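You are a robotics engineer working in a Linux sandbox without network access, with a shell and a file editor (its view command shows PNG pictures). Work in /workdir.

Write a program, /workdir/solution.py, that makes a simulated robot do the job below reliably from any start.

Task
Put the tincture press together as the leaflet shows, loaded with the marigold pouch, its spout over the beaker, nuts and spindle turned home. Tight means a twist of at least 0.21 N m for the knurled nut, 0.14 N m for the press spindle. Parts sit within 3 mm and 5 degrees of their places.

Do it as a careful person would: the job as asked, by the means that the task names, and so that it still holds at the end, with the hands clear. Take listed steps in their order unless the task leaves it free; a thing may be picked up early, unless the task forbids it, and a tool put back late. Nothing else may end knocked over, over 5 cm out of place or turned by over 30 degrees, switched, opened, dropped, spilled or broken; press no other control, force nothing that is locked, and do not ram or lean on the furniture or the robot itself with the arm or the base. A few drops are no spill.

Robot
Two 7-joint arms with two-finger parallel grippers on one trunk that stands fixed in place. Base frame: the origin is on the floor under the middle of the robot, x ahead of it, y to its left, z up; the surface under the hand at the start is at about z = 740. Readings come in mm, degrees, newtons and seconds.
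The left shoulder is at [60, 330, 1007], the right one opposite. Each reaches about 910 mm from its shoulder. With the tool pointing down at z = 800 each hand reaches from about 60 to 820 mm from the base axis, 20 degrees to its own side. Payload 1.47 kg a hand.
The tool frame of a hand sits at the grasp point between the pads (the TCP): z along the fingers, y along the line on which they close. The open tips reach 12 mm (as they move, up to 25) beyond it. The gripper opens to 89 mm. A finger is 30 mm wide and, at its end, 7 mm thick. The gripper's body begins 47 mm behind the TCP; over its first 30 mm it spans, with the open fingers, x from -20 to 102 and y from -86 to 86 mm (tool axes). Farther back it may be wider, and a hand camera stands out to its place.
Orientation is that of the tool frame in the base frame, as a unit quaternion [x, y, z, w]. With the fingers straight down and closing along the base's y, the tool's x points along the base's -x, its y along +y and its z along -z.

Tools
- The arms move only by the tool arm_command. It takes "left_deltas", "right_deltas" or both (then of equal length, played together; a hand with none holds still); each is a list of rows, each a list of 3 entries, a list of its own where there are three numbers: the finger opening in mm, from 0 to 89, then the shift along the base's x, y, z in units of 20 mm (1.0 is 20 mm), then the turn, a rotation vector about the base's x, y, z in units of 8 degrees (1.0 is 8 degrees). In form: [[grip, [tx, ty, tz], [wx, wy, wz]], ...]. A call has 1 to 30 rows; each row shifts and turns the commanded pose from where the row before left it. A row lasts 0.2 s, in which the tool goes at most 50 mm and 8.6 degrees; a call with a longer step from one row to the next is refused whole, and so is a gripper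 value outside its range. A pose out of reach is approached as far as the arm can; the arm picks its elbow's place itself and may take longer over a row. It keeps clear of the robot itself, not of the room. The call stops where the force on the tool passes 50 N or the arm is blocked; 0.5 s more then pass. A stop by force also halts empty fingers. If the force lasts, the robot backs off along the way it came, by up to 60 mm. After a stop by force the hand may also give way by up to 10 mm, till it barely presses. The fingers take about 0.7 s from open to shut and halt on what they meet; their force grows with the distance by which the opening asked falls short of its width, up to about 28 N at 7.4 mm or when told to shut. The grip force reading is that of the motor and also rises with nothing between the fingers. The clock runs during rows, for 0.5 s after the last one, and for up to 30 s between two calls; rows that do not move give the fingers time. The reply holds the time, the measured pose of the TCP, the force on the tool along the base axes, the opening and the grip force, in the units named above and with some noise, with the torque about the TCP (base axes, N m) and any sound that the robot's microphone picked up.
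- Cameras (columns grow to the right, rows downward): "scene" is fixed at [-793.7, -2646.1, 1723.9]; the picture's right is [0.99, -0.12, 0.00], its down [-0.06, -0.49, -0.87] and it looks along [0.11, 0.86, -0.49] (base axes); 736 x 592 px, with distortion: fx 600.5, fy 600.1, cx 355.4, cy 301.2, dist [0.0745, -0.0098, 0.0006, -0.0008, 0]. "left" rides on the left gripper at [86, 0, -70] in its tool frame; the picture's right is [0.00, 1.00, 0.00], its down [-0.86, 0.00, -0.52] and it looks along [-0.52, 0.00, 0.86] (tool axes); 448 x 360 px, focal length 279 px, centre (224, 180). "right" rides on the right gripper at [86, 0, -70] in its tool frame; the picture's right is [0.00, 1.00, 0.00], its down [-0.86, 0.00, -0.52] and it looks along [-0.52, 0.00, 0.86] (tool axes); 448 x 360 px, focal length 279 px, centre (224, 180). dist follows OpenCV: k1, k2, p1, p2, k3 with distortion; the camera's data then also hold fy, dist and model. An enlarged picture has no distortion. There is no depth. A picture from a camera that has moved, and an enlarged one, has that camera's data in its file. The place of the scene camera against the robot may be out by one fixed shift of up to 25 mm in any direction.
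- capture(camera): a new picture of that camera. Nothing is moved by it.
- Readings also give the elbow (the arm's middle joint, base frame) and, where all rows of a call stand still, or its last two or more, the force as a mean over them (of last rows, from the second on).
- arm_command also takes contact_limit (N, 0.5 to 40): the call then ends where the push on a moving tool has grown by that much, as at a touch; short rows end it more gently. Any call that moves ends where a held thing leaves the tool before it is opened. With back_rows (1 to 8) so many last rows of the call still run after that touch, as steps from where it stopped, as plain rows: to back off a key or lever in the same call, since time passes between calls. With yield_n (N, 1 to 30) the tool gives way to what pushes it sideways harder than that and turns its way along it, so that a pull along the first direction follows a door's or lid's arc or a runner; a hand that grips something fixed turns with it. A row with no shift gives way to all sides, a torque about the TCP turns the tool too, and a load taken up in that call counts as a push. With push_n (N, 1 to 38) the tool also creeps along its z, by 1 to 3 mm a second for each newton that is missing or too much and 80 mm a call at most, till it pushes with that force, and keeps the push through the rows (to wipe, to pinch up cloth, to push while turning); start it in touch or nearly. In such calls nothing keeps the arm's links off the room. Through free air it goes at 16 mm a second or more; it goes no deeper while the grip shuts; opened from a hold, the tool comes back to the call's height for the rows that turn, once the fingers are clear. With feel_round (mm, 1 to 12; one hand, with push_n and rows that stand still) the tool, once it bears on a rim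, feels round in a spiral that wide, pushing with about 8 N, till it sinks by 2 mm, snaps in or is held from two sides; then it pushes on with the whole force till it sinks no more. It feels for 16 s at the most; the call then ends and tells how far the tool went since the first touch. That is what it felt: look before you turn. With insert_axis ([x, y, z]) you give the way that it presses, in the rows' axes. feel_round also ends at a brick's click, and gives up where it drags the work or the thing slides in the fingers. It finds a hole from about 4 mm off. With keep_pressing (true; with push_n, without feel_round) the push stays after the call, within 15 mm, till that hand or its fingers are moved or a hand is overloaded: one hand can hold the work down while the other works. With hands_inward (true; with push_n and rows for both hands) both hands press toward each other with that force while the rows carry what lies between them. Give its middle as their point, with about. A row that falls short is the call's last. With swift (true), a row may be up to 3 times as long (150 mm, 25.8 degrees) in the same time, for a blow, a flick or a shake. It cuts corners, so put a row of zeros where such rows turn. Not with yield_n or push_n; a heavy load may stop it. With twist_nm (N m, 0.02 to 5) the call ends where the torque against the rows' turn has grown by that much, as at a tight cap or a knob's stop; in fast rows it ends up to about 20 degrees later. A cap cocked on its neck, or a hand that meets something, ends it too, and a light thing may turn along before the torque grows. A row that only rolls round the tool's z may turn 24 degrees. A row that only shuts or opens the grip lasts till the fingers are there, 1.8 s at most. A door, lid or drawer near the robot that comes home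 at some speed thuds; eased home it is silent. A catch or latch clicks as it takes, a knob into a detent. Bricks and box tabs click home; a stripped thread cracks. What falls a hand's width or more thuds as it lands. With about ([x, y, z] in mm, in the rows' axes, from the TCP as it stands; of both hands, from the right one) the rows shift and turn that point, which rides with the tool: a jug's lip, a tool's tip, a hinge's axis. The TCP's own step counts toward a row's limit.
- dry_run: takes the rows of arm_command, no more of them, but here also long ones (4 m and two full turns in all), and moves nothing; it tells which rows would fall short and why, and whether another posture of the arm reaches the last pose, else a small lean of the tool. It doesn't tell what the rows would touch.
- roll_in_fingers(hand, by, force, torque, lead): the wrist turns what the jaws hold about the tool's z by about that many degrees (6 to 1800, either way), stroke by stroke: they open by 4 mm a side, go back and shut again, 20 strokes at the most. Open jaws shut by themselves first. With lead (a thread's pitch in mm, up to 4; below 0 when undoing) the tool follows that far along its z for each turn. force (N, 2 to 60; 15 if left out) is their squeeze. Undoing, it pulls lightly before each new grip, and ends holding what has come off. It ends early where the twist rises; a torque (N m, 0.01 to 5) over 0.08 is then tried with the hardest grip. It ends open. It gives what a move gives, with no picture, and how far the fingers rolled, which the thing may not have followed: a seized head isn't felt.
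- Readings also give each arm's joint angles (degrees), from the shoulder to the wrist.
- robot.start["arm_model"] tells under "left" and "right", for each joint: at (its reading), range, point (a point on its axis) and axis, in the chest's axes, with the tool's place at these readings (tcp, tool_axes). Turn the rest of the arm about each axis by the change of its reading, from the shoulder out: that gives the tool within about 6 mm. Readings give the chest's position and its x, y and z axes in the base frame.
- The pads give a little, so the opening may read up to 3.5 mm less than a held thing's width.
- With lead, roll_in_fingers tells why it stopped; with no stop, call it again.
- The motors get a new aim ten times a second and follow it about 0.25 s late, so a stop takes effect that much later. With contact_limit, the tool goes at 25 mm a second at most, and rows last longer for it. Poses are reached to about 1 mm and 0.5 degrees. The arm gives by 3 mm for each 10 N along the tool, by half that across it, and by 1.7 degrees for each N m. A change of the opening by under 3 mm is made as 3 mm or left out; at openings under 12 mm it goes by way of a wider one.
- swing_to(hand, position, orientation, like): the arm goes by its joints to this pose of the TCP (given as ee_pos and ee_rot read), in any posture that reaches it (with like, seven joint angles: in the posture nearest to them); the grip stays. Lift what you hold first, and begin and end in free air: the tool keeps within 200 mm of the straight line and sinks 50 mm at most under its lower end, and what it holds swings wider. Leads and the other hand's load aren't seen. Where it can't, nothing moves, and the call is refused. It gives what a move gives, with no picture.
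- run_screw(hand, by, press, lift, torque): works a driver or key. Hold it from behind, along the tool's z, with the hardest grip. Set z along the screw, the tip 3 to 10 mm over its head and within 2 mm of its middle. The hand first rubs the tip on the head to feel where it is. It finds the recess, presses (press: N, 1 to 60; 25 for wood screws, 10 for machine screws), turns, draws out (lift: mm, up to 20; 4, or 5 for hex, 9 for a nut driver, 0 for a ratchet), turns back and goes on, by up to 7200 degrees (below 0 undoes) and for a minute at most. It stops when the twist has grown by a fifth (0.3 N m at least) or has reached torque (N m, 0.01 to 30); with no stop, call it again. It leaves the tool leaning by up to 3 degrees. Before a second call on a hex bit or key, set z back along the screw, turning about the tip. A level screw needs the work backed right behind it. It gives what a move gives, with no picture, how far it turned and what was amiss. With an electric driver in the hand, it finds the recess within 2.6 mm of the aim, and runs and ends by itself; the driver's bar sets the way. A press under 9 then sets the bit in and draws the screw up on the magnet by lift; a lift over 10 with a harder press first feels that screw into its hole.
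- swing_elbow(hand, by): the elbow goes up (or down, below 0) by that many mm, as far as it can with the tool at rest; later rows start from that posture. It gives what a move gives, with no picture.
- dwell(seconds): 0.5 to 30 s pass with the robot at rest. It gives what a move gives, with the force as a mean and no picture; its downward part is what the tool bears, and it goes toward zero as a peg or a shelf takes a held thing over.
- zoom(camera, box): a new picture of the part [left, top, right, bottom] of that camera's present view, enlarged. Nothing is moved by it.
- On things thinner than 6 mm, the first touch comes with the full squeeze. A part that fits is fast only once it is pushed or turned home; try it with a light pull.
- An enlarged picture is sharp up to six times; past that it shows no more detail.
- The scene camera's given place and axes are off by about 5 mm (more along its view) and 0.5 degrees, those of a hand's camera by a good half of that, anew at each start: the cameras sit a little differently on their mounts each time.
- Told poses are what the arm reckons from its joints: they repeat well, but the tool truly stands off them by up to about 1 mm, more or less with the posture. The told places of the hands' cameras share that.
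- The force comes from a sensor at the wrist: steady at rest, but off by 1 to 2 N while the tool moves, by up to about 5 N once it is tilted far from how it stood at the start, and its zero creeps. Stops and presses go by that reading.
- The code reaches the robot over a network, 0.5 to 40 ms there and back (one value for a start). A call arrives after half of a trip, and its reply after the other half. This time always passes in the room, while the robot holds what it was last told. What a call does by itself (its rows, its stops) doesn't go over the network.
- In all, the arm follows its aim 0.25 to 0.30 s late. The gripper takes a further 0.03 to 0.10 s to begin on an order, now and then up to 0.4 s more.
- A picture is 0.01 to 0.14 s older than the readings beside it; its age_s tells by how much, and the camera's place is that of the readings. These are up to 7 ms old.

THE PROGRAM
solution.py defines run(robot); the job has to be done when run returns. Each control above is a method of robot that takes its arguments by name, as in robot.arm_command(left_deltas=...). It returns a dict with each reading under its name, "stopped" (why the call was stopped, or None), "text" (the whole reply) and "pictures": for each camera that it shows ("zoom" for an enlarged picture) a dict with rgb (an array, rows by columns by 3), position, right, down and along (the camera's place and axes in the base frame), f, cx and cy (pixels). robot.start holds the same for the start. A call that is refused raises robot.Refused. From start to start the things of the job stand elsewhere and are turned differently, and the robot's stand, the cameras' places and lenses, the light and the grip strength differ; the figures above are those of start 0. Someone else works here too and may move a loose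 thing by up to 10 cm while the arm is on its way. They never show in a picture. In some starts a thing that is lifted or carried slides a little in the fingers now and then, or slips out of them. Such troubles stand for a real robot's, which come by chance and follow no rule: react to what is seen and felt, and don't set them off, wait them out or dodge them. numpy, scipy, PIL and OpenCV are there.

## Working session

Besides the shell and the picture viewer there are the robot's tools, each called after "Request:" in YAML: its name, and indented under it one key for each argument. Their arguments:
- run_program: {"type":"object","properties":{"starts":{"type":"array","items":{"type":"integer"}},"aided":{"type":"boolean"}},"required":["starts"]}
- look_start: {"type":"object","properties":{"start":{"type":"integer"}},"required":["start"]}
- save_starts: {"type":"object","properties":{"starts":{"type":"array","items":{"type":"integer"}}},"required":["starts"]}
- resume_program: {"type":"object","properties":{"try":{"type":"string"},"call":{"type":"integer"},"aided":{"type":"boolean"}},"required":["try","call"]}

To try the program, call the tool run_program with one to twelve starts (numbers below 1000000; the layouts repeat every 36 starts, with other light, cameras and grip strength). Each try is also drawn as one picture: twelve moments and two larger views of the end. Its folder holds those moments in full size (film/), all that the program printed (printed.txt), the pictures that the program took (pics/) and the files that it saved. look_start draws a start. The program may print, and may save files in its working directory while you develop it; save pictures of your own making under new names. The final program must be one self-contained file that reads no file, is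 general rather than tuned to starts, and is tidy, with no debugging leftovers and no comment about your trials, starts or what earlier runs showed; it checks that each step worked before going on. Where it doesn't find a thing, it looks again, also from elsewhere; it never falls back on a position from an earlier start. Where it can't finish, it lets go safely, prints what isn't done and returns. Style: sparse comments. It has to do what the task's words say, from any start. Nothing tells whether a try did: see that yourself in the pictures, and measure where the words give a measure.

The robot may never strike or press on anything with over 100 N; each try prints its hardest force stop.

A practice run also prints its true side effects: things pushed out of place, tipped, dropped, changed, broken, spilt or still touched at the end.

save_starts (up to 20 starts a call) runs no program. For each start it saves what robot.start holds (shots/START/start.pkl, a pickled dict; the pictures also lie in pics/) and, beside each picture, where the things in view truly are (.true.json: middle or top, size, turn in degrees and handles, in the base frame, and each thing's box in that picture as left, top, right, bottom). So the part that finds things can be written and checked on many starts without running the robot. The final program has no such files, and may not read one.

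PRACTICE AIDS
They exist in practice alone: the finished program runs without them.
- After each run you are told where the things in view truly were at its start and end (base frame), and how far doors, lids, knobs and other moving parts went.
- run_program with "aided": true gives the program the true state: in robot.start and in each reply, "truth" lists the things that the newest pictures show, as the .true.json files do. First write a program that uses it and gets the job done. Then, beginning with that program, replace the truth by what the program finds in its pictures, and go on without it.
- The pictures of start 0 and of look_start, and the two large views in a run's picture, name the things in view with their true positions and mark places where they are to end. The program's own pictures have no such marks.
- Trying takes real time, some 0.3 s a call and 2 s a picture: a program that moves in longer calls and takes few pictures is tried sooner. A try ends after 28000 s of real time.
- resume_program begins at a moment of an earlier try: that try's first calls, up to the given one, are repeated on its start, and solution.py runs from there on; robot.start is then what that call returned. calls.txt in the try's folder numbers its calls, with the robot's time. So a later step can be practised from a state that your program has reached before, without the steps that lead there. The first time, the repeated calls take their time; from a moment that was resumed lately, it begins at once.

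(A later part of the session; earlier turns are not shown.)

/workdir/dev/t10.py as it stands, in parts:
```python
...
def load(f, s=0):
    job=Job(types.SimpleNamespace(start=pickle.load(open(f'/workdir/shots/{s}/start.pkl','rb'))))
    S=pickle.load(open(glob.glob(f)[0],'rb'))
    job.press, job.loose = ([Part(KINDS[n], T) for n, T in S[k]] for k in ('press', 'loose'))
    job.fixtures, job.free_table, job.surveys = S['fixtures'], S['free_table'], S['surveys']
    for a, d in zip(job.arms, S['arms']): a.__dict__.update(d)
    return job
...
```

Request:
run_program:
  starts: [301,302,303,304,305,306,307,308]

```text
start 301: the program ran to its end; ended at 1664 s after 1263 calls; force stops 0; side effects: none; picture: runs/061_start301/film.png
truly, at the start (base frame, mm): small beaker middle [696.0, 188.0, 759.0], turned 163.0 degrees; juice pan middle [394.0, 268.0, 750.0], turned -79.0 degrees; drain plate middle [602.0, 337.0, 746.0], turned 169.0 degrees; press basket middle [594.0, 215.0, 771.0], turned 109.0 degrees; marigold pouch middle [540.0, 448.0, 761.0], turned -113.0 degrees; pressing plate middle [403.0, -13.0, 752.0], turned -20.0 degrees; spacer tube middle [638.0, -155.0, 804.0], turned -90.0 degrees; spacer tube middle [638.0, -210.0, 804.0], turned -90.0 degrees; crossbar middle [512.0, -213.0, 752.0], turned -71.0 degrees; handwheel middle [405.0, -221.0, 750.0], turned 19.0 degrees; knurled nut middle [610.0, -351.0, 748.0], turned -94.0 degrees; knurled nut middle [691.0, -122.0, 748.0], turned -137.0 degrees; press spindle middle [638.0, -280.0, 802.0], turned -90.0 degrees; press base middle [576.0, 20.0, 846.0], turned -90.0 degrees
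truly, at the end (base frame, mm): small beaker middle [528.0, 21.0, 773.0], turned 126.0 degrees; juice pan middle [596.0, 21.0, 808.0], turned -90.0 degrees; press basket middle [609.0, 21.0, 833.0], turned 112.0 degrees; marigold pouch middle [609.0, 20.0, 835.0], turned -122.0 degrees; pressing plate middle [608.0, 20.0, 868.0], turned -29.0 degrees; spacer tube middle [608.0, -52.0, 859.0], turned -119.0 degrees; spacer tube middle [608.0, 93.0, 859.0], turned -140.0 degrees; crossbar middle [608.0, 20.0, 927.0], turned -90.0 degrees; handwheel middle [608.0, 20.0, 978.0], turned 59.0 degrees; knurled nut middle [608.0, 92.0, 939.0], turned -139.0 degrees; knurled nut middle [608.0, -52.0, 939.0], turned -163.0 degrees; press spindle middle [608.0, 20.0, 927.0], turned -119.0 degrees
Setback: the press basket slipped from the fingers.
Setback: the press basket slipped from the fingers.
Setback: the press basket is not where it was.
Setback: the knurled nut slipped from the fingers.
The knurled nut is tight at 0.27 N m.
The knurled nut is tight at 0.29 N m.
The press spindle is tight at 0.18 N m.
The press is put together.

start 302: the program ran to its end; ended at 1527 s after 1052 calls; force stops 0; side effects: none; picture: runs/061_start302/film.png
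truly, at the start (base frame, mm): small beaker middle [575.0, -248.0, 759.0], turned -41.0 degrees; juice pan middle [464.0, 257.0, 750.0], turned 167.0 degrees; drain plate middle [747.0, 45.0, 746.0], turned 134.0 degrees; press basket middle [586.0, 404.0, 771.0], turned 70.0 degrees; marigold pouch middle [681.0, 273.0, 761.0], turned 74.0 degrees; pressing plate middle [395.0, -85.0, 752.0], turned 12.0 degrees; spacer tube middle [638.0, -205.0, 804.0], turned -90.0 degrees; spacer tube middle [638.0, -260.0, 804.0], turned -90.0 degrees; crossbar middle [757.0, -233.0, 752.0], turned -92.0 degrees; handwheel middle [451.0, -396.0, 750.0], turned 28.0 degrees; knurled nut middle [492.0, -280.0, 748.0], turned 2.0 degrees; knurled nut middle [571.0, -369.0, 748.0], turned -92.0 degrees; press spindle middle [638.0, -330.0, 802.0], turned -90.0 degrees; press base middle [576.0, -30.0, 846.0], turned -90.0 degrees
truly, at the end (base frame, mm): small beaker middle [529.0, -29.0, 773.0], turned -45.0 degrees; juice pan middle [597.0, -30.0, 808.0], turned -90.0 degrees; drain plate middle [609.0, -29.0, 808.0], turned -166.0 degrees; press basket middle [609.0, -28.0, 833.0], turned -1.0 degrees; marigold pouch middle [609.0, -29.0, 835.0], turned 80.0 degrees; pressing plate middle [609.0, -29.0, 868.0], turned -2.0 degrees; spacer tube middle [608.0, -102.0, 859.0], turned -105.0 degrees; spacer tube middle [608.0, 41.0, 859.0], turned -129.0 degrees; crossbar middle [608.0, -29.0, 927.0], turned -90.0 degrees; handwheel middle [609.0, -30.0, 978.0], turned -18.0 degrees; knurled nut middle [608.0, 42.0, 939.0], turned 115.0 degrees; knurled nut middle [608.0, -102.0, 939.0], turned -73.0 degrees; press spindle middle [608.0, -29.0, 927.0], turned -108.0 degrees
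Setback: something is in the way at the press basket.
The knurled nut is tight at 0.28 N m.
The knurled nut is tight at 0.27 N m.
The press spindle is tight at 0.19 N m.
The press is put together.

start 303: the program ran to its end; ended at 1407 s after 910 calls; force stops 0; side effects: none; picture: runs/061_start303/film.png
truly, at the start (base frame, mm): small beaker middle [333.0, 7.0, 759.0], turned 93.0 degrees; juice pan middle [399.0, 333.0, 750.0], turned 151.0 degrees; drain plate middle [623.0, 117.0, 746.0], turned 105.0 degrees; press basket middle [615.0, 230.0, 771.0], turned 176.0 degrees; marigold pouch middle [598.0, 450.0, 761.0], turned -135.0 degrees; pressing plate middle [312.0, 129.0, 752.0], turned 156.0 degrees; spacer tube middle [538.0, -105.0, 804.0], turned -90.0 degrees; spacer tube middle [538.0, -160.0, 804.0], turned -90.0 degrees; crossbar middle [619.0, -36.0, 752.0], turned -111.0 degrees; handwheel middle [657.0, -280.0, 750.0], turned 16.0 degrees; knurled nut middle [475.0, -142.0, 748.0], turned -145.0 degrees; knurled nut middle [388.0, -170.0, 748.0], turned 67.0 degrees; press spindle middle [538.0, -230.0, 802.0], turned -90.0 degrees; press base middle [476.0, 70.0, 846.0], turned -90.0 degrees; yarrow jar middle [841.0, -356.0, 805.0], turned -82.0 degrees; leaflet middle [793.0, 51.0, 873.0], turned -89.0 degrees
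truly, at the end (base frame, mm): small beaker middle [429.0, 71.0, 773.0], turned 44.0 degrees; juice pan middle [497.0, 70.0, 808.0], turned -90.0 degrees; press basket middle [510.0, 70.0, 833.0], turned 178.0 degrees; pressing plate middle [508.0, 71.0, 868.0], turned 155.0 degrees; spacer tube middle [508.0, -2.0, 859.0], turned -103.0 degrees; spacer tube middle [508.0, 142.0, 859.0], turned -102.0 degrees; crossbar middle [508.0, 71.0, 927.0], turned -90.0 degrees; handwheel middle [508.0, 70.0, 978.0], turned 90.0 degrees; knurled nut middle [508.0, -2.0, 939.0], turned 152.0 degrees; knurled nut middle [508.0, 142.0, 939.0], turned 101.0 degrees; press spindle middle [508.0, 71.0, 927.0], turned -179.0 degrees
The knurled nut is tight at 0.29 N m.
The knurled nut is tight at 0.28 N m.
The press spindle is tight at 0.19 N m.
The press is put together.

start 304: the program ran to its end; ended at 1471 s after 1020 calls; force stops 0; side effects: none; picture: runs/061_start304/film.png
truly, at the start (base frame, mm): small beaker middle [440.0, -84.0, 759.0], turned 6.0 degrees; juice pan middle [496.0, 313.0, 750.0], turned 78.0 degrees; drain plate middle [673.0, 245.0, 746.0], turned -73.0 degrees; press basket middle [765.0, 483.0, 771.0], turned -173.0 degrees; marigold pouch middle [680.0, 394.0, 761.0], turned 42.0 degrees; pressing plate middle [429.0, 88.0, 752.0], turned 131.0 degrees; spacer tube middle [688.0, -105.0, 804.0], turned -90.0 degrees; spacer tube middle [688.0, -160.0, 804.0], turned -90.0 degrees; crossbar middle [647.0, -62.0, 752.0], turned 180.0 degrees; handwheel middle [482.0, -347.0, 750.0], turned 91.0 degrees; knurled nut middle [486.0, -250.0, 748.0], turned 159.0 degrees; knurled nut middle [500.0, -120.0, 748.0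], turned 173.0 degrees; press spindle middle [688.0, -230.0, 802.0], turned -90.0 degrees; press base middle [626.0, 70.0, 846.0], turned -90.0 degrees
truly, at the end (base frame, mm): small beaker middle [578.0, 70.0, 773.0], turned 36.0 degrees; juice pan middle [646.0, 70.0, 808.0], turned -90.0 degrees; press basket middle [658.0, 71.0, 833.0], turned 127.0 degrees; pressing plate middle [659.0, 70.0, 868.0], turned 17.0 degrees; spacer tube middle [658.0, 142.0, 859.0], turned -128.0 degrees; spacer tube middle [658.0, -1.0, 859.0], turned -129.0 degrees; crossbar middle [658.0, 70.0, 927.0], turned 90.0 degrees; handwheel middle [658.0, 70.0, 978.0], turned -112.0 degrees; knurled nut middle [658.0, -2.0, 939.0], turned -175.0 degrees; knurled nut middle [658.0, 142.0, 939.0], turned -150.0 degrees; press spindle middle [658.0, 70.0, 927.0], turned -112.0 degrees
Setback: the crossbar slipped from the fingers.
The knurled nut is tight at 0.30 N m.
The knurled nut is tight at 0.28 N m.
The press spindle is tight at 0.18 N m.
The press is put together.

start 305: the program ran to its end; ended at 1465 s after 1013 calls; force stops 0; side effects: none; picture: runs/061_start305/film.png
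truly, at the start (base frame, mm): small beaker middle [439.0, -204.0, 759.0], turned 130.0 degrees; juice pan middle [538.0, 286.0, 750.0], turned 45.0 degrees; drain plate middle [712.0, -24.0, 746.0], turned 136.0 degrees; press basket middle [345.0, 233.0, 771.0], turned 148.0 degrees; marigold pouch middle [729.0, 103.0, 761.0], turned -134.0 degrees; pressing plate middle [423.0, 51.0, 752.0], turned -144.0 degrees; spacer tube middle [638.0, -155.0, 804.0], turned -90.0 degrees; spacer tube middle [638.0, -210.0, 804.0], turned -90.0 degrees; crossbar middle [543.0, -227.0, 752.0], turned -71.0 degrees; handwheel middle [438.0, -390.0, 750.0], turned 103.0 degrees; knurled nut middle [370.0, -85.0, 748.0], turned -142.0 degrees; knurled nut middle [766.0, -248.0, 748.0], turned 46.0 degrees; press spindle middle [638.0, -280.0, 802.0], turned -90.0 degrees; press base middle [576.0, 20.0, 846.0], turned -90.0 degrees
truly, at the end (base frame, mm): small beaker middle [529.0, 20.0, 773.0], turned -170.0 degrees; juice pan middle [596.0, 20.0, 808.0], turned -90.0 degrees; press basket middle [608.0, 21.0, 833.0], turned 119.0 degrees; pressing plate middle [608.0, 21.0, 868.0], turned -134.0 degrees; spacer tube middle [608.0, -51.0, 859.0], turned -119.0 degrees; spacer tube middle [607.0, 92.0, 859.0], turned -137.0 degrees; crossbar middle [608.0, 20.0, 927.0], turned -90.0 degrees; handwheel middle [608.0, 20.0, 978.0], turned 56.0 degrees; knurled nut middle [608.0, 92.0, 939.0], turned -125.0 degrees; knurled nut middle [608.0, -52.0, 939.0], turned 60.0 degrees; press spindle middle [608.0, 20.0, 927.0], turned -122.0 degrees
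Setback: the juice pan is not where it was.
The knurled nut is tight at 0.27 N m.
The knurled nut is tight at 0.27 N m.
The press spindle is tight at 0.18 N m.
The press is put together.

start 306: the program ran to its end; ended at 1392 s after 905 calls; force stops 0; side effects: none; picture: runs/061_start306/film.png
truly, at the start (base frame, mm): small beaker middle [551.0, 233.0, 759.0], turned 170.0 degrees; juice pan middle [541.0, 395.0, 750.0], turned -151.0 degrees; drain plate middle [764.0, 260.0, 746.0], turned 3.0 degrees; press basket middle [757.0, 169.0, 771.0], turned 12.0 degrees; marigold pouch middle [740.0, 381.0, 761.0], turned 27.0 degrees; pressing plate middle [487.0, 133.0, 752.0], turned -165.0 degrees; spacer tube middle [688.0, -155.0, 804.0], turned -90.0 degrees; spacer tube middle [688.0, -210.0, 804.0], turned -90.0 degrees; crossbar middle [697.0, -433.0, 752.0], turned -11.0 degrees; handwheel middle [461.0, -365.0, 750.0], turned -23.0 degrees; knurled nut middle [818.0, -166.0, 748.0], turned 34.0 degrees; knurled nut middle [445.0, -209.0, 748.0], turned -29.0 degrees; press spindle middle [688.0, -280.0, 802.0], turned -90.0 degrees
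truly, at the end (base frame, mm): small beaker middle [579.0, 20.0, 773.0], turned -180.0 degrees; juice pan middle [646.0, 20.0, 808.0], turned -90.0 degrees; press basket middle [658.0, 20.0, 833.0], turned -27.0 degrees; pressing plate middle [658.0, 20.0, 868.0], turned -105.0 degrees; spacer tube middle [658.0, 93.0, 859.0], turned -120.0 degrees; spacer tube middle [658.0, -52.0, 859.0], turned -129.0 degrees; crossbar middle [658.0, 21.0, 927.0], turned 90.0 degrees; handwheel middle [659.0, 21.0, 978.0], turned 142.0 degrees; knurled nut middle [658.0, -52.0, 939.0], turned 58.0 degrees; knurled nut middle [658.0, 92.0, 939.0], turned -4.0 degrees; press spindle middle [658.0, 21.0, 927.0], turned -125.0 degrees
The knurled nut is tight at 0.28 N m.
The knurled nut is tight at 0.28 N m.
The press spindle is tight at 0.23 N m.
The press is put together.

start 307: the program ran to its end; ended at 1437 s after 940 calls; force stops 0; side effects: none; picture: runs/061_start307/film.png
truly, at the start (base frame, mm): small beaker middle [386.0, -52.0, 759.0], turned -152.0 degrees; juice pan middle [425.0, 280.0, 750.0], turned 3.0 degrees; drain plate middle [594.0, 228.0, 746.0], turned -146.0 degrees; press basket middle [666.0, 16.0, 771.0], turned 143.0 degrees; marigold pouch middle [520.0, 465.0, 761.0], turned 161.0 degrees; pressing plate middle [354.0, 36.0, 752.0], turned 84.0 degrees; spacer tube middle [588.0, -155.0, 804.0], turned -90.0 degrees; spacer tube middle [588.0, -210.0, 804.0], turned -90.0 degrees; crossbar middle [458.0, -148.0, 752.0], turned 17.0 degrees; handwheel middle [469.0, -290.0, 750.0], turned -65.0 degrees; knurled nut middle [669.0, -191.0, 748.0], turned -170.0 degrees; knurled nut middle [411.0, -382.0, 748.0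], turned -33.0 degrees; press spindle middle [588.0, -280.0, 802.0], turned -90.0 degrees; press base middle [526.0, 20.0, 846.0], turned -90.0 degrees
truly, at the end (base frame, mm): small beaker middle [477.0, 20.0, 773.0], turned -92.0 degrees; juice pan middle [547.0, 20.0, 808.0], turned -90.0 degrees; drain plate middle [558.0, 20.0, 808.0], turned -156.0 degrees; press basket middle [559.0, 21.0, 833.0], turned 123.0 degrees; marigold pouch middle [557.0, 21.0, 835.0], turned 159.0 degrees; pressing plate middle [558.0, 20.0, 868.0], turned 83.0 degrees; spacer tube middle [558.0, 92.0, 859.0], turned -130.0 degrees; spacer tube middle [558.0, -51.0, 859.0], turned -110.0 degrees; crossbar middle [558.0, 19.0, 927.0], turned -90.0 degrees; handwheel middle [558.0, 20.0, 978.0], turned -108.0 degrees; knurled nut middle [558.0, 92.0, 939.0], turned -136.0 degrees; knurled nut middle [558.0, -52.0, 939.0], turned -75.0 degrees; press spindle middle [558.0, 19.0, 927.0], turned -17.0 degrees
The knurled nut is tight at 0.29 N m.
The knurled nut is tight at 0.27 N m.
The press spindle is tight at 0.18 N m.
The press is put together.

start 308: the program ran to its end; ended at 1403 s after 908 calls; force stops 0; side effects: none; picture: runs/061_start308/film.png
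truly, at the start (base frame, mm): small beaker middle [669.0, 33.0, 759.0], turned 79.0 degrees; juice pan middle [421.0, 143.0, 750.0], turned 13.0 degrees; drain plate middle [705.0, 251.0, 746.0], turned 107.0 degrees; press basket middle [616.0, 124.0, 771.0], turned -32.0 degrees; marigold pouch middle [498.0, 284.0, 761.0], turned -52.0 degrees; pressing plate middle [676.0, -39.0, 752.0], turned -95.0 degrees; spacer tube middle [588.0, -255.0, 804.0], turned -90.0 degrees; spacer tube middle [588.0, -310.0, 804.0], turned -90.0 degrees; crossbar middle [422.0, -278.0, 752.0], turned -122.0 degrees; handwheel middle [457.0, -503.0, 750.0], turned 117.0 degrees; knurled nut middle [346.0, -66.0, 748.0], turned -104.0 degrees; knurled nut middle [688.0, -250.0, 748.0], turned 44.0 degrees; press spindle middle [588.0, -380.0, 802.0], turned -90.0 degrees; press base middle [526.0, -80.0, 846.0], turned -90.0 degrees
truly, at the end (base frame, mm): small beaker middle [478.0, -80.0, 773.0], turned 138.0 degrees; juice pan middle [547.0, -80.0, 808.0], turned -90.0 degrees; drain plate middle [559.0, -81.0, 808.0], turned 48.0 degrees; press basket middle [559.0, -81.0, 833.0], turned -33.0 degrees; marigold pouch middle [559.0, -79.0, 835.0], turned -180.0 degrees; pressing plate middle [559.0, -80.0, 868.0], turned -95.0 degrees; spacer tube middle [558.0, -152.0, 859.0], turned -78.0 degrees; spacer tube middle [558.0, -7.0, 859.0], turned -180.0 degrees; crossbar middle [558.0, -80.0, 927.0], turned -90.0 degrees; handwheel middle [558.0, -80.0, 978.0], turned 177.0 degrees; knurled nut middle [558.0, -8.0, 939.0], turned -108.0 degrees; knurled nut middle [558.0, -152.0, 939.0], turned 89.0 degrees; press spindle middle [558.0, -80.0, 927.0], turned 1.0 degrees
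The knurled nut is tight at 0.27 N m.
The knurled nut is tight at 0.27 N m.
The press spindle is tight at 0.18 N m.
The press is put together.
```

View /workdir/runs/061_start301/film.png

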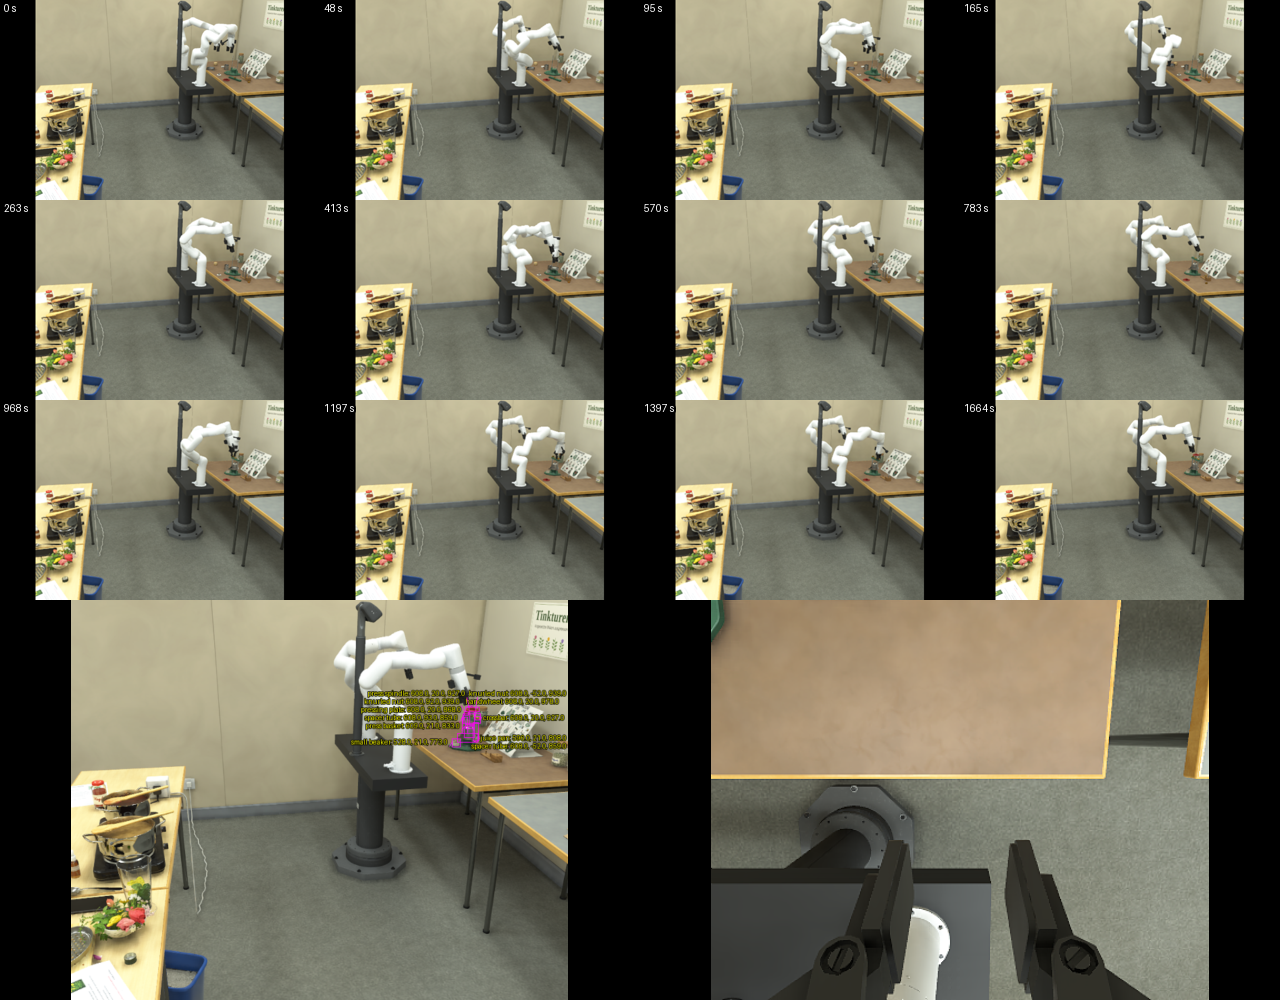

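View /workdir/runs/061_start302/film.png

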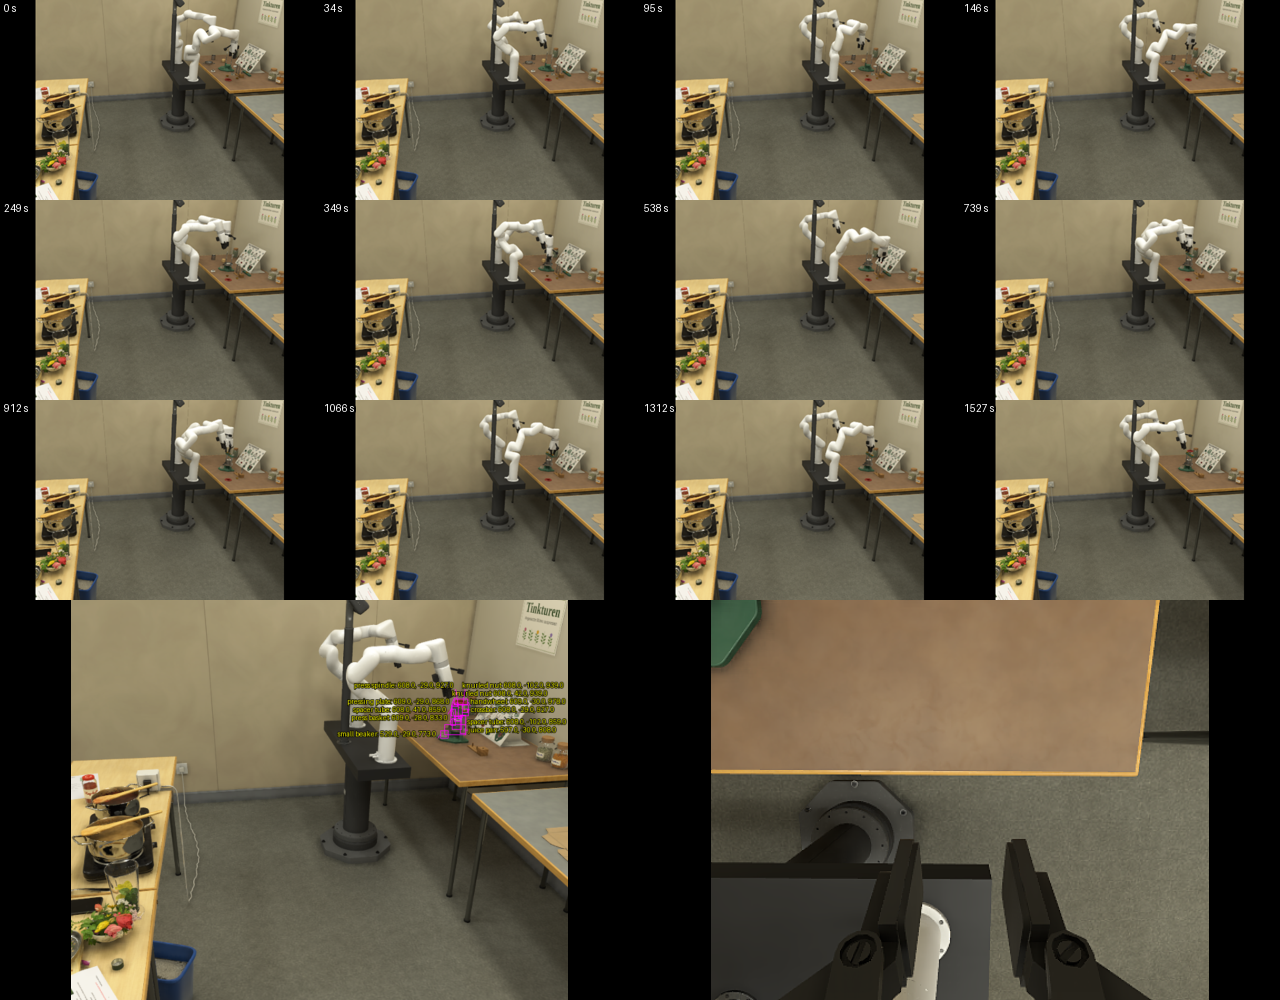

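```bash
cd /workdir && ls runs/061_start302 && ls runs/061_start302/pics | wc -l && head -c 1500 runs/061_start302/calls.txt; grep -n -i "thud\|sound\|click\|crack" runs/061_start30*/calls.txt | head -30
```

```text
calls.txt
film
film.png
pics
printed.txt
solution.py
506
1 1.4 s arm_command
2 4.5 s swing_to
3 6.2 s arm_command
4 9.8 s swing_to
5 11.3 s arm_command
6 12.7 s arm_command
7 12.7 s zoom
8 13.9 s arm_command
9 13.9 s zoom
10 15.1 s arm_command
11 15.1 s zoom
12 15.1 s zoom
13 16.9 s arm_command
14 18.2 s arm_command
15 18.3 s zoom
16 19.4 s arm_command
17 19.5 s zoom
18 20.7 s arm_command
19 20.7 s zoom
20 20.7 s zoom
21 20.9 s dry_run
22 22.7 s arm_command
23 22.8 s dry_run
24 25.3 s arm_command
25 25.4 s capture
26 25.4 s zoom
27 25.4 s zoom
28 25.5 s zoom
29 25.6 s zoom
30 25.6 s dry_run
31 28.4 s arm_command
32 28.4 s capture
33 28.4 s zoom
34 28.5 s zoom
35 28.5 s zoom
36 28.6 s zoom
37 28.6 s dry_run
38 31.2 s arm_command
39 31.2 s capture
40 31.3 s zoom
41 31.3 s zoom
42 31.4 s zoom
43 31.4 s zoom
44 31.5 s dry_run
45 34.2 s arm_command
46 34.3 s capture
47 34.3 s zoom
48 34.4 s zoom
49 34.4 s zoom
50 34.5 s zoom
51 34.5 s dry_run
52 36.3 s arm_command
53 36.3 s dry_run
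54 39.1 s arm_command
55 39.1 s capture
56 39.2 s zoom
57 39.2 s zoom
58 39.3 s zoom
59 39.3 s zoom
60 39.4 s dry_run
61 42.1 s arm_command
62 42.2 s capture
63 42.2 s zoom
64 42.3 s zoom
65 42.3 s zoom
66 42.4 s zoom
67 42.4 s dry_run
68 45.0 s arm_command
69 45.0 s capture
70 45.1 s zoom
71 45.1 s zoom
72 45.2 s zoom
73 45.2 s zoom
74 45.3 s dry_run
75 48.3 s arm_command
76 48.4 s capture
77 48.4 s zoom
78 48.4 s zoom
79 48.5 s zoom
80 48.5 s zoom
81 50.9 s dry_run
82 54.2 s arm_command
83 54.3 s zoom
84 54.3 s zoom
85 54.4 s zoom
86 54.4 s dry_run
87 59.0 
```

```bash
cd /workdir && ls runs/061_start303/pics | head -20; ls runs/061_start303/pics | tail -6; cat runs/061_start303/pics/$(ls runs/061_start303/pics | grep json | tail -1); cat runs/061_start303/printed.txt | head -20; cat src/e_arm.py | head -120
```

```text
000_left.json
000_left.png
000_right.json
000_right.png
000_scene.json
000_scene.png
009_zoom.json
009_zoom.png
011_zoom.json
011_zoom.png
013_zoom.json
013_zoom.png
014_zoom.json
014_zoom.png
018_zoom.json
018_zoom.png
020_zoom.json
020_zoom.png
022_zoom.json
022_zoom.png
957_right.json
957_right.png
958_zoom.json
958_zoom.png
966_zoom.json
966_zoom.png
{"position": [507.6, 148.4, 1147.7], "right": [1.0, -0.006, 0.0046], "down": [-0.0074, -0.899, 0.4379], "along": [0.0016, -0.4379, -0.899], "f": 739.8, "cx": 233.5, "cy": 223.5, "age_s": 0.028}The knurled nut is tight at 0.29 N m.
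The knurled nut is tight at 0.28 N m.
The press spindle is tight at 0.19 N m.
The press is put together.
# ---------------------------------------------------------------- the arms

REACH = 644  # from the shoulder to the wrist


class Arm:
    def __init__(self, robot, hand):
        self.robot, self.hand = robot, hand
        self.side = 1 if hand == "left" else -1
        self.shoulder = np.add(robot.start["chest position"], robot.start["arm_model"][hand]["point"][1])
        self.mount, self.table_tint = np.eye(4), np.zeros(2)
        self.opening, self.load, self.width, self.grasp, self.source = 89.0, None, None, None, None
        self.rest = tool_pose((340, 410 * self.side, 1130), 0, 20)
        self.read(robot.start)
        self.aim, self.free_force, self.free_torque = self.tool, self.force, self.torque
        first = robot.start["pictures"][hand]
        axes = Rotation.from_matrix(np.stack([first[axis] for axis in ("right", "down", "along")], 1))
        self.camera = inverse(self.tool) @ pose(first["position"], axes.as_rotvec(degrees=True))
        self.focal, self.frame = first["f"], np.array(first["rgb"].shape[1::-1])

    def read(self, reply):
        self.tool = pose(reply[self.hand + "_ee_pos"], Rotation.from_quat(reply[self.hand + "_ee_rot"]).as_rotvec(degrees=True))
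        self.force = np.array(reply.get(self.hand + "_mean force", reply[self.hand + "_contact_force"]))
        self.torque = np.array(reply[self.hand + "_wrist_torque"])
        self.gap, self.effort = reply[self.hand + "_finger_gap"], reply[self.hand + "_grasp_force"]
        self.joints, self.stopped = reply[self.hand + "_joint angles"], reply["stopped"]
        if self.load:
            self.load.place = self.tool @ self.grasp

    def rows(self, poses):
        """The rows that lead through the poses, in the tenths of a mm that the arm counts in."""
        shifts = np.diff(np.round([T[:3, 3] for T in poses], 1), axis=0) / 20
        return [[self.opening, shift.tolist(), (turn_between(*pair) / 8).tolist()]
                for shift, pair in zip(shifts, itertools.pairwise(poses))]

    def play(self, poses, **options):
        """Commands these poses one after the other; False if the arm stopped on the way."""
        aims = [self.aim]
        for T in poses:
            last = aims[-1]
            shift, turn = (T - last)[:3, 3], turn_between(last, T)
            count = int(max(length(shift) / 48, length(turn) / 8.4)) + 1
            aims += [pose(k / count * shift) @ turned(last, k / count * turn, last[:3, 3]) for k in range(1, count + 1)]
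        rows = self.rows(aims)
        for first in range(0, len(rows), 30):
            self.read(self.robot.arm_command(**{self.hand + "_deltas": rows[first:first + 30]}, **options))
            if self.stopped:
                self.aim = self.tool
                if "row's line" in self.stopped:
                    way = unit((aims[-1] - aims[0])[:3, 3])
                    self.aim = pose(way * (way @ (self.tool - aims[0])[:3, 3])) @ aims[0]
                break
        else:
            self.aim = aims[-1]
        if self.load and not self.holds(self.width):
            part, self.load = self.load, None
            raise Lost(f"the {part.kind.name} slipped from the fingers")
        return not self.stopped

    def can_follow(self, poses):
        rows = self.rows([self.aim, *poses[::-1][::1 + len(poses) // 30][::-1]])
        reply = self.robot.dry_run(**{self.hand + "_deltas": rows})
        log("DRY", reply["text"]) if "fall short" in reply["text"] else None  # DEV
        return "fall short" not in reply["text"]

    def move(self, poses):
        """Goes through poses that should be free, and comes to rest."""
        arrived = self.play(poses + poses[-1:] * 3)
        if arrived and length((self.tool - self.aim)[:3, 3]) > 1.6:
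            log("LATE", (self.tool - self.aim)[:3, 3], self.joints, self.robot.last["text"])  # DEV
            arrived = self.play([self.aim] * 6)
        miss, twist = (self.tool - self.aim)[:3, 3], turn_between(self.aim, self.tool)
        log("MISS", miss, twist) if length(miss) > 1.6 or length(twist) > 0.9 else None  # DEV
        # The tool moves in steps of 1 mm and 0.6 degrees; a miss of more than half a step means that the aim is off.
        self.aim = pose(miss - np.clip(miss, -0.6, 0.6)) @ turned(self.aim, twist - np.clip(twist, -0.35, 0.35), self.aim[:3, 3])
        if not arrived or length(miss) > 5:
            raise Trouble(f"the {self.hand} arm was stopped on its way")

    def settle(self, T, point):
        """Goes to T, and then by whole steps till this point of the tool frame is as near its place as it can be."""
        self.move([T])
        for _ in range(3):
            miss = apply(T, point) - apply(self.tool, point)
            self.move([pose(np.round(miss)) @ self.tool])
            if np.abs(apply(T, point) - apply(self.tool, point))[:2].max() < 0.65:
                return

    def probe(self, rise, limit, gently=(0, 0)):
        """Goes up or down till it feels limit newtons, at a creep over so many mm at the start and the end; True at a touch."""
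        steps, distance = [0.0], abs(rise)
        while steps[-1] < distance:
            creep = steps[-1] < gently[0] or steps[-1] >= distance - gently[1]
            steps.append(min(steps[-1] + 1, distance) if creep else min(steps[-1] + 4.5, distance - gently[1]))
        if distance < 0.5 or self.play([raised(self.aim, np.sign(rise) * step) for step in steps[1:]], contact_limit=limit):
            return False
        if "as much as was asked" not in self.stopped:
            raise Trouble(f"the {self.hand} arm was stopped on its way")
        return True

    def grip(self, opening):
        self.opening = float(np.clip(opening, 0, 89))
        self.play([self.aim])

    def tare(self):
        self.free_force, self.free_torque = self.force, self.torque

    def holds(self, width):
        return abs(self.gap - width) < 2.6 and "left the tool" not in (self.stopped or "")

    def swing(self, T):
        """Goes to T by the joints, into the plain elbow-up posture."""
        like = [-20, -50, 8, 140, 10, 60, -10]
        orientation = Rotation.from_matrix(T[:3, :3]).as_quat().tolist()
        self.read(self.robot.swing_to(hand=self.hand, position=T[:3, 3].tolist(), orientation=orientation, like=like))
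        self.aim = self.tool

    def coordinates(self, T):
        """Position, yaw, tilt and roll, with the yaw counted on from the arm's own bearing as the wrist does."""
        (yaw, tilt, roll), out = tool_angles(T), bearing(T[:3, 3] - self.shoulder)
        return np.array([*T[:3, 3], out + wrap(yaw - out), tilt, roll])
```

```bash
mkdir -p /workdir/dev/out && cd /workdir && cat > dev/stages.py <<'E'
import sys, json, glob, numpy as np
from PIL import Image, ImageDraw
def sheet(runs, out, n=10):
    rows=[]
    for run,(ax,ay) in runs:
        picks=[]
        for f in sorted(glob.glob(f'runs/{run}/pics/*_zoom.json'), key=lambda f:int(f.split('/')[-1].split('_')[0])):
            c=json.load(open(f)); im=Image.open(f[:-4]+'png'); w,h=im.size
            d=np.array([ax,ay,822])-c['position']
            z=d@c['along']
            if z<=0: continue
            u,v=c['cx']+c['f']*(d@c['right'])/z, c['cy']+c['f']*(d@c['down'])/z
            r=c['f']*45/z
            if abs(u-w/2)<0.25*w and abs(v-h/2)<0.3*h and r>0.18*w and r<0.9*w: picks.append(f)
        idx=np.unique(np.linspace(0,len(picks)-1,n).round().astype(int))
        rows.append((run,[picks[i] for i in idx]))
    S=190
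    sheet=Image.new('RGB',(S*n,S*len(rows)))
    for j,(run,fs) in enumerate(rows):
        for i,f in enumerate(fs):
            im=Image.open(f[:-4]+'png').convert('RGB'); im.thumbnail((S,S)); sheet.paste(im,(S*i,S*j))
            ImageDraw.Draw(sheet).text((S*i+2,S*j+2),run[-3:]+' '+f.split('/')[-1][:4],fill='yellow')
    sheet.save(out)
if __name__=='__main__':
    runs=[(a.split(':')[0],tuple(map(float,a.split(':')[1].split(',')))) for a in sys.argv[2:]]
    sheet(runs,sys.argv[1])
E
python dev/stages.py dev/out/st061.png 061_start301:608,20 061_start303:508,70 061_start304:658,70 061_start305:608,20 061_start306:658,20
```

```text
(no output)
```

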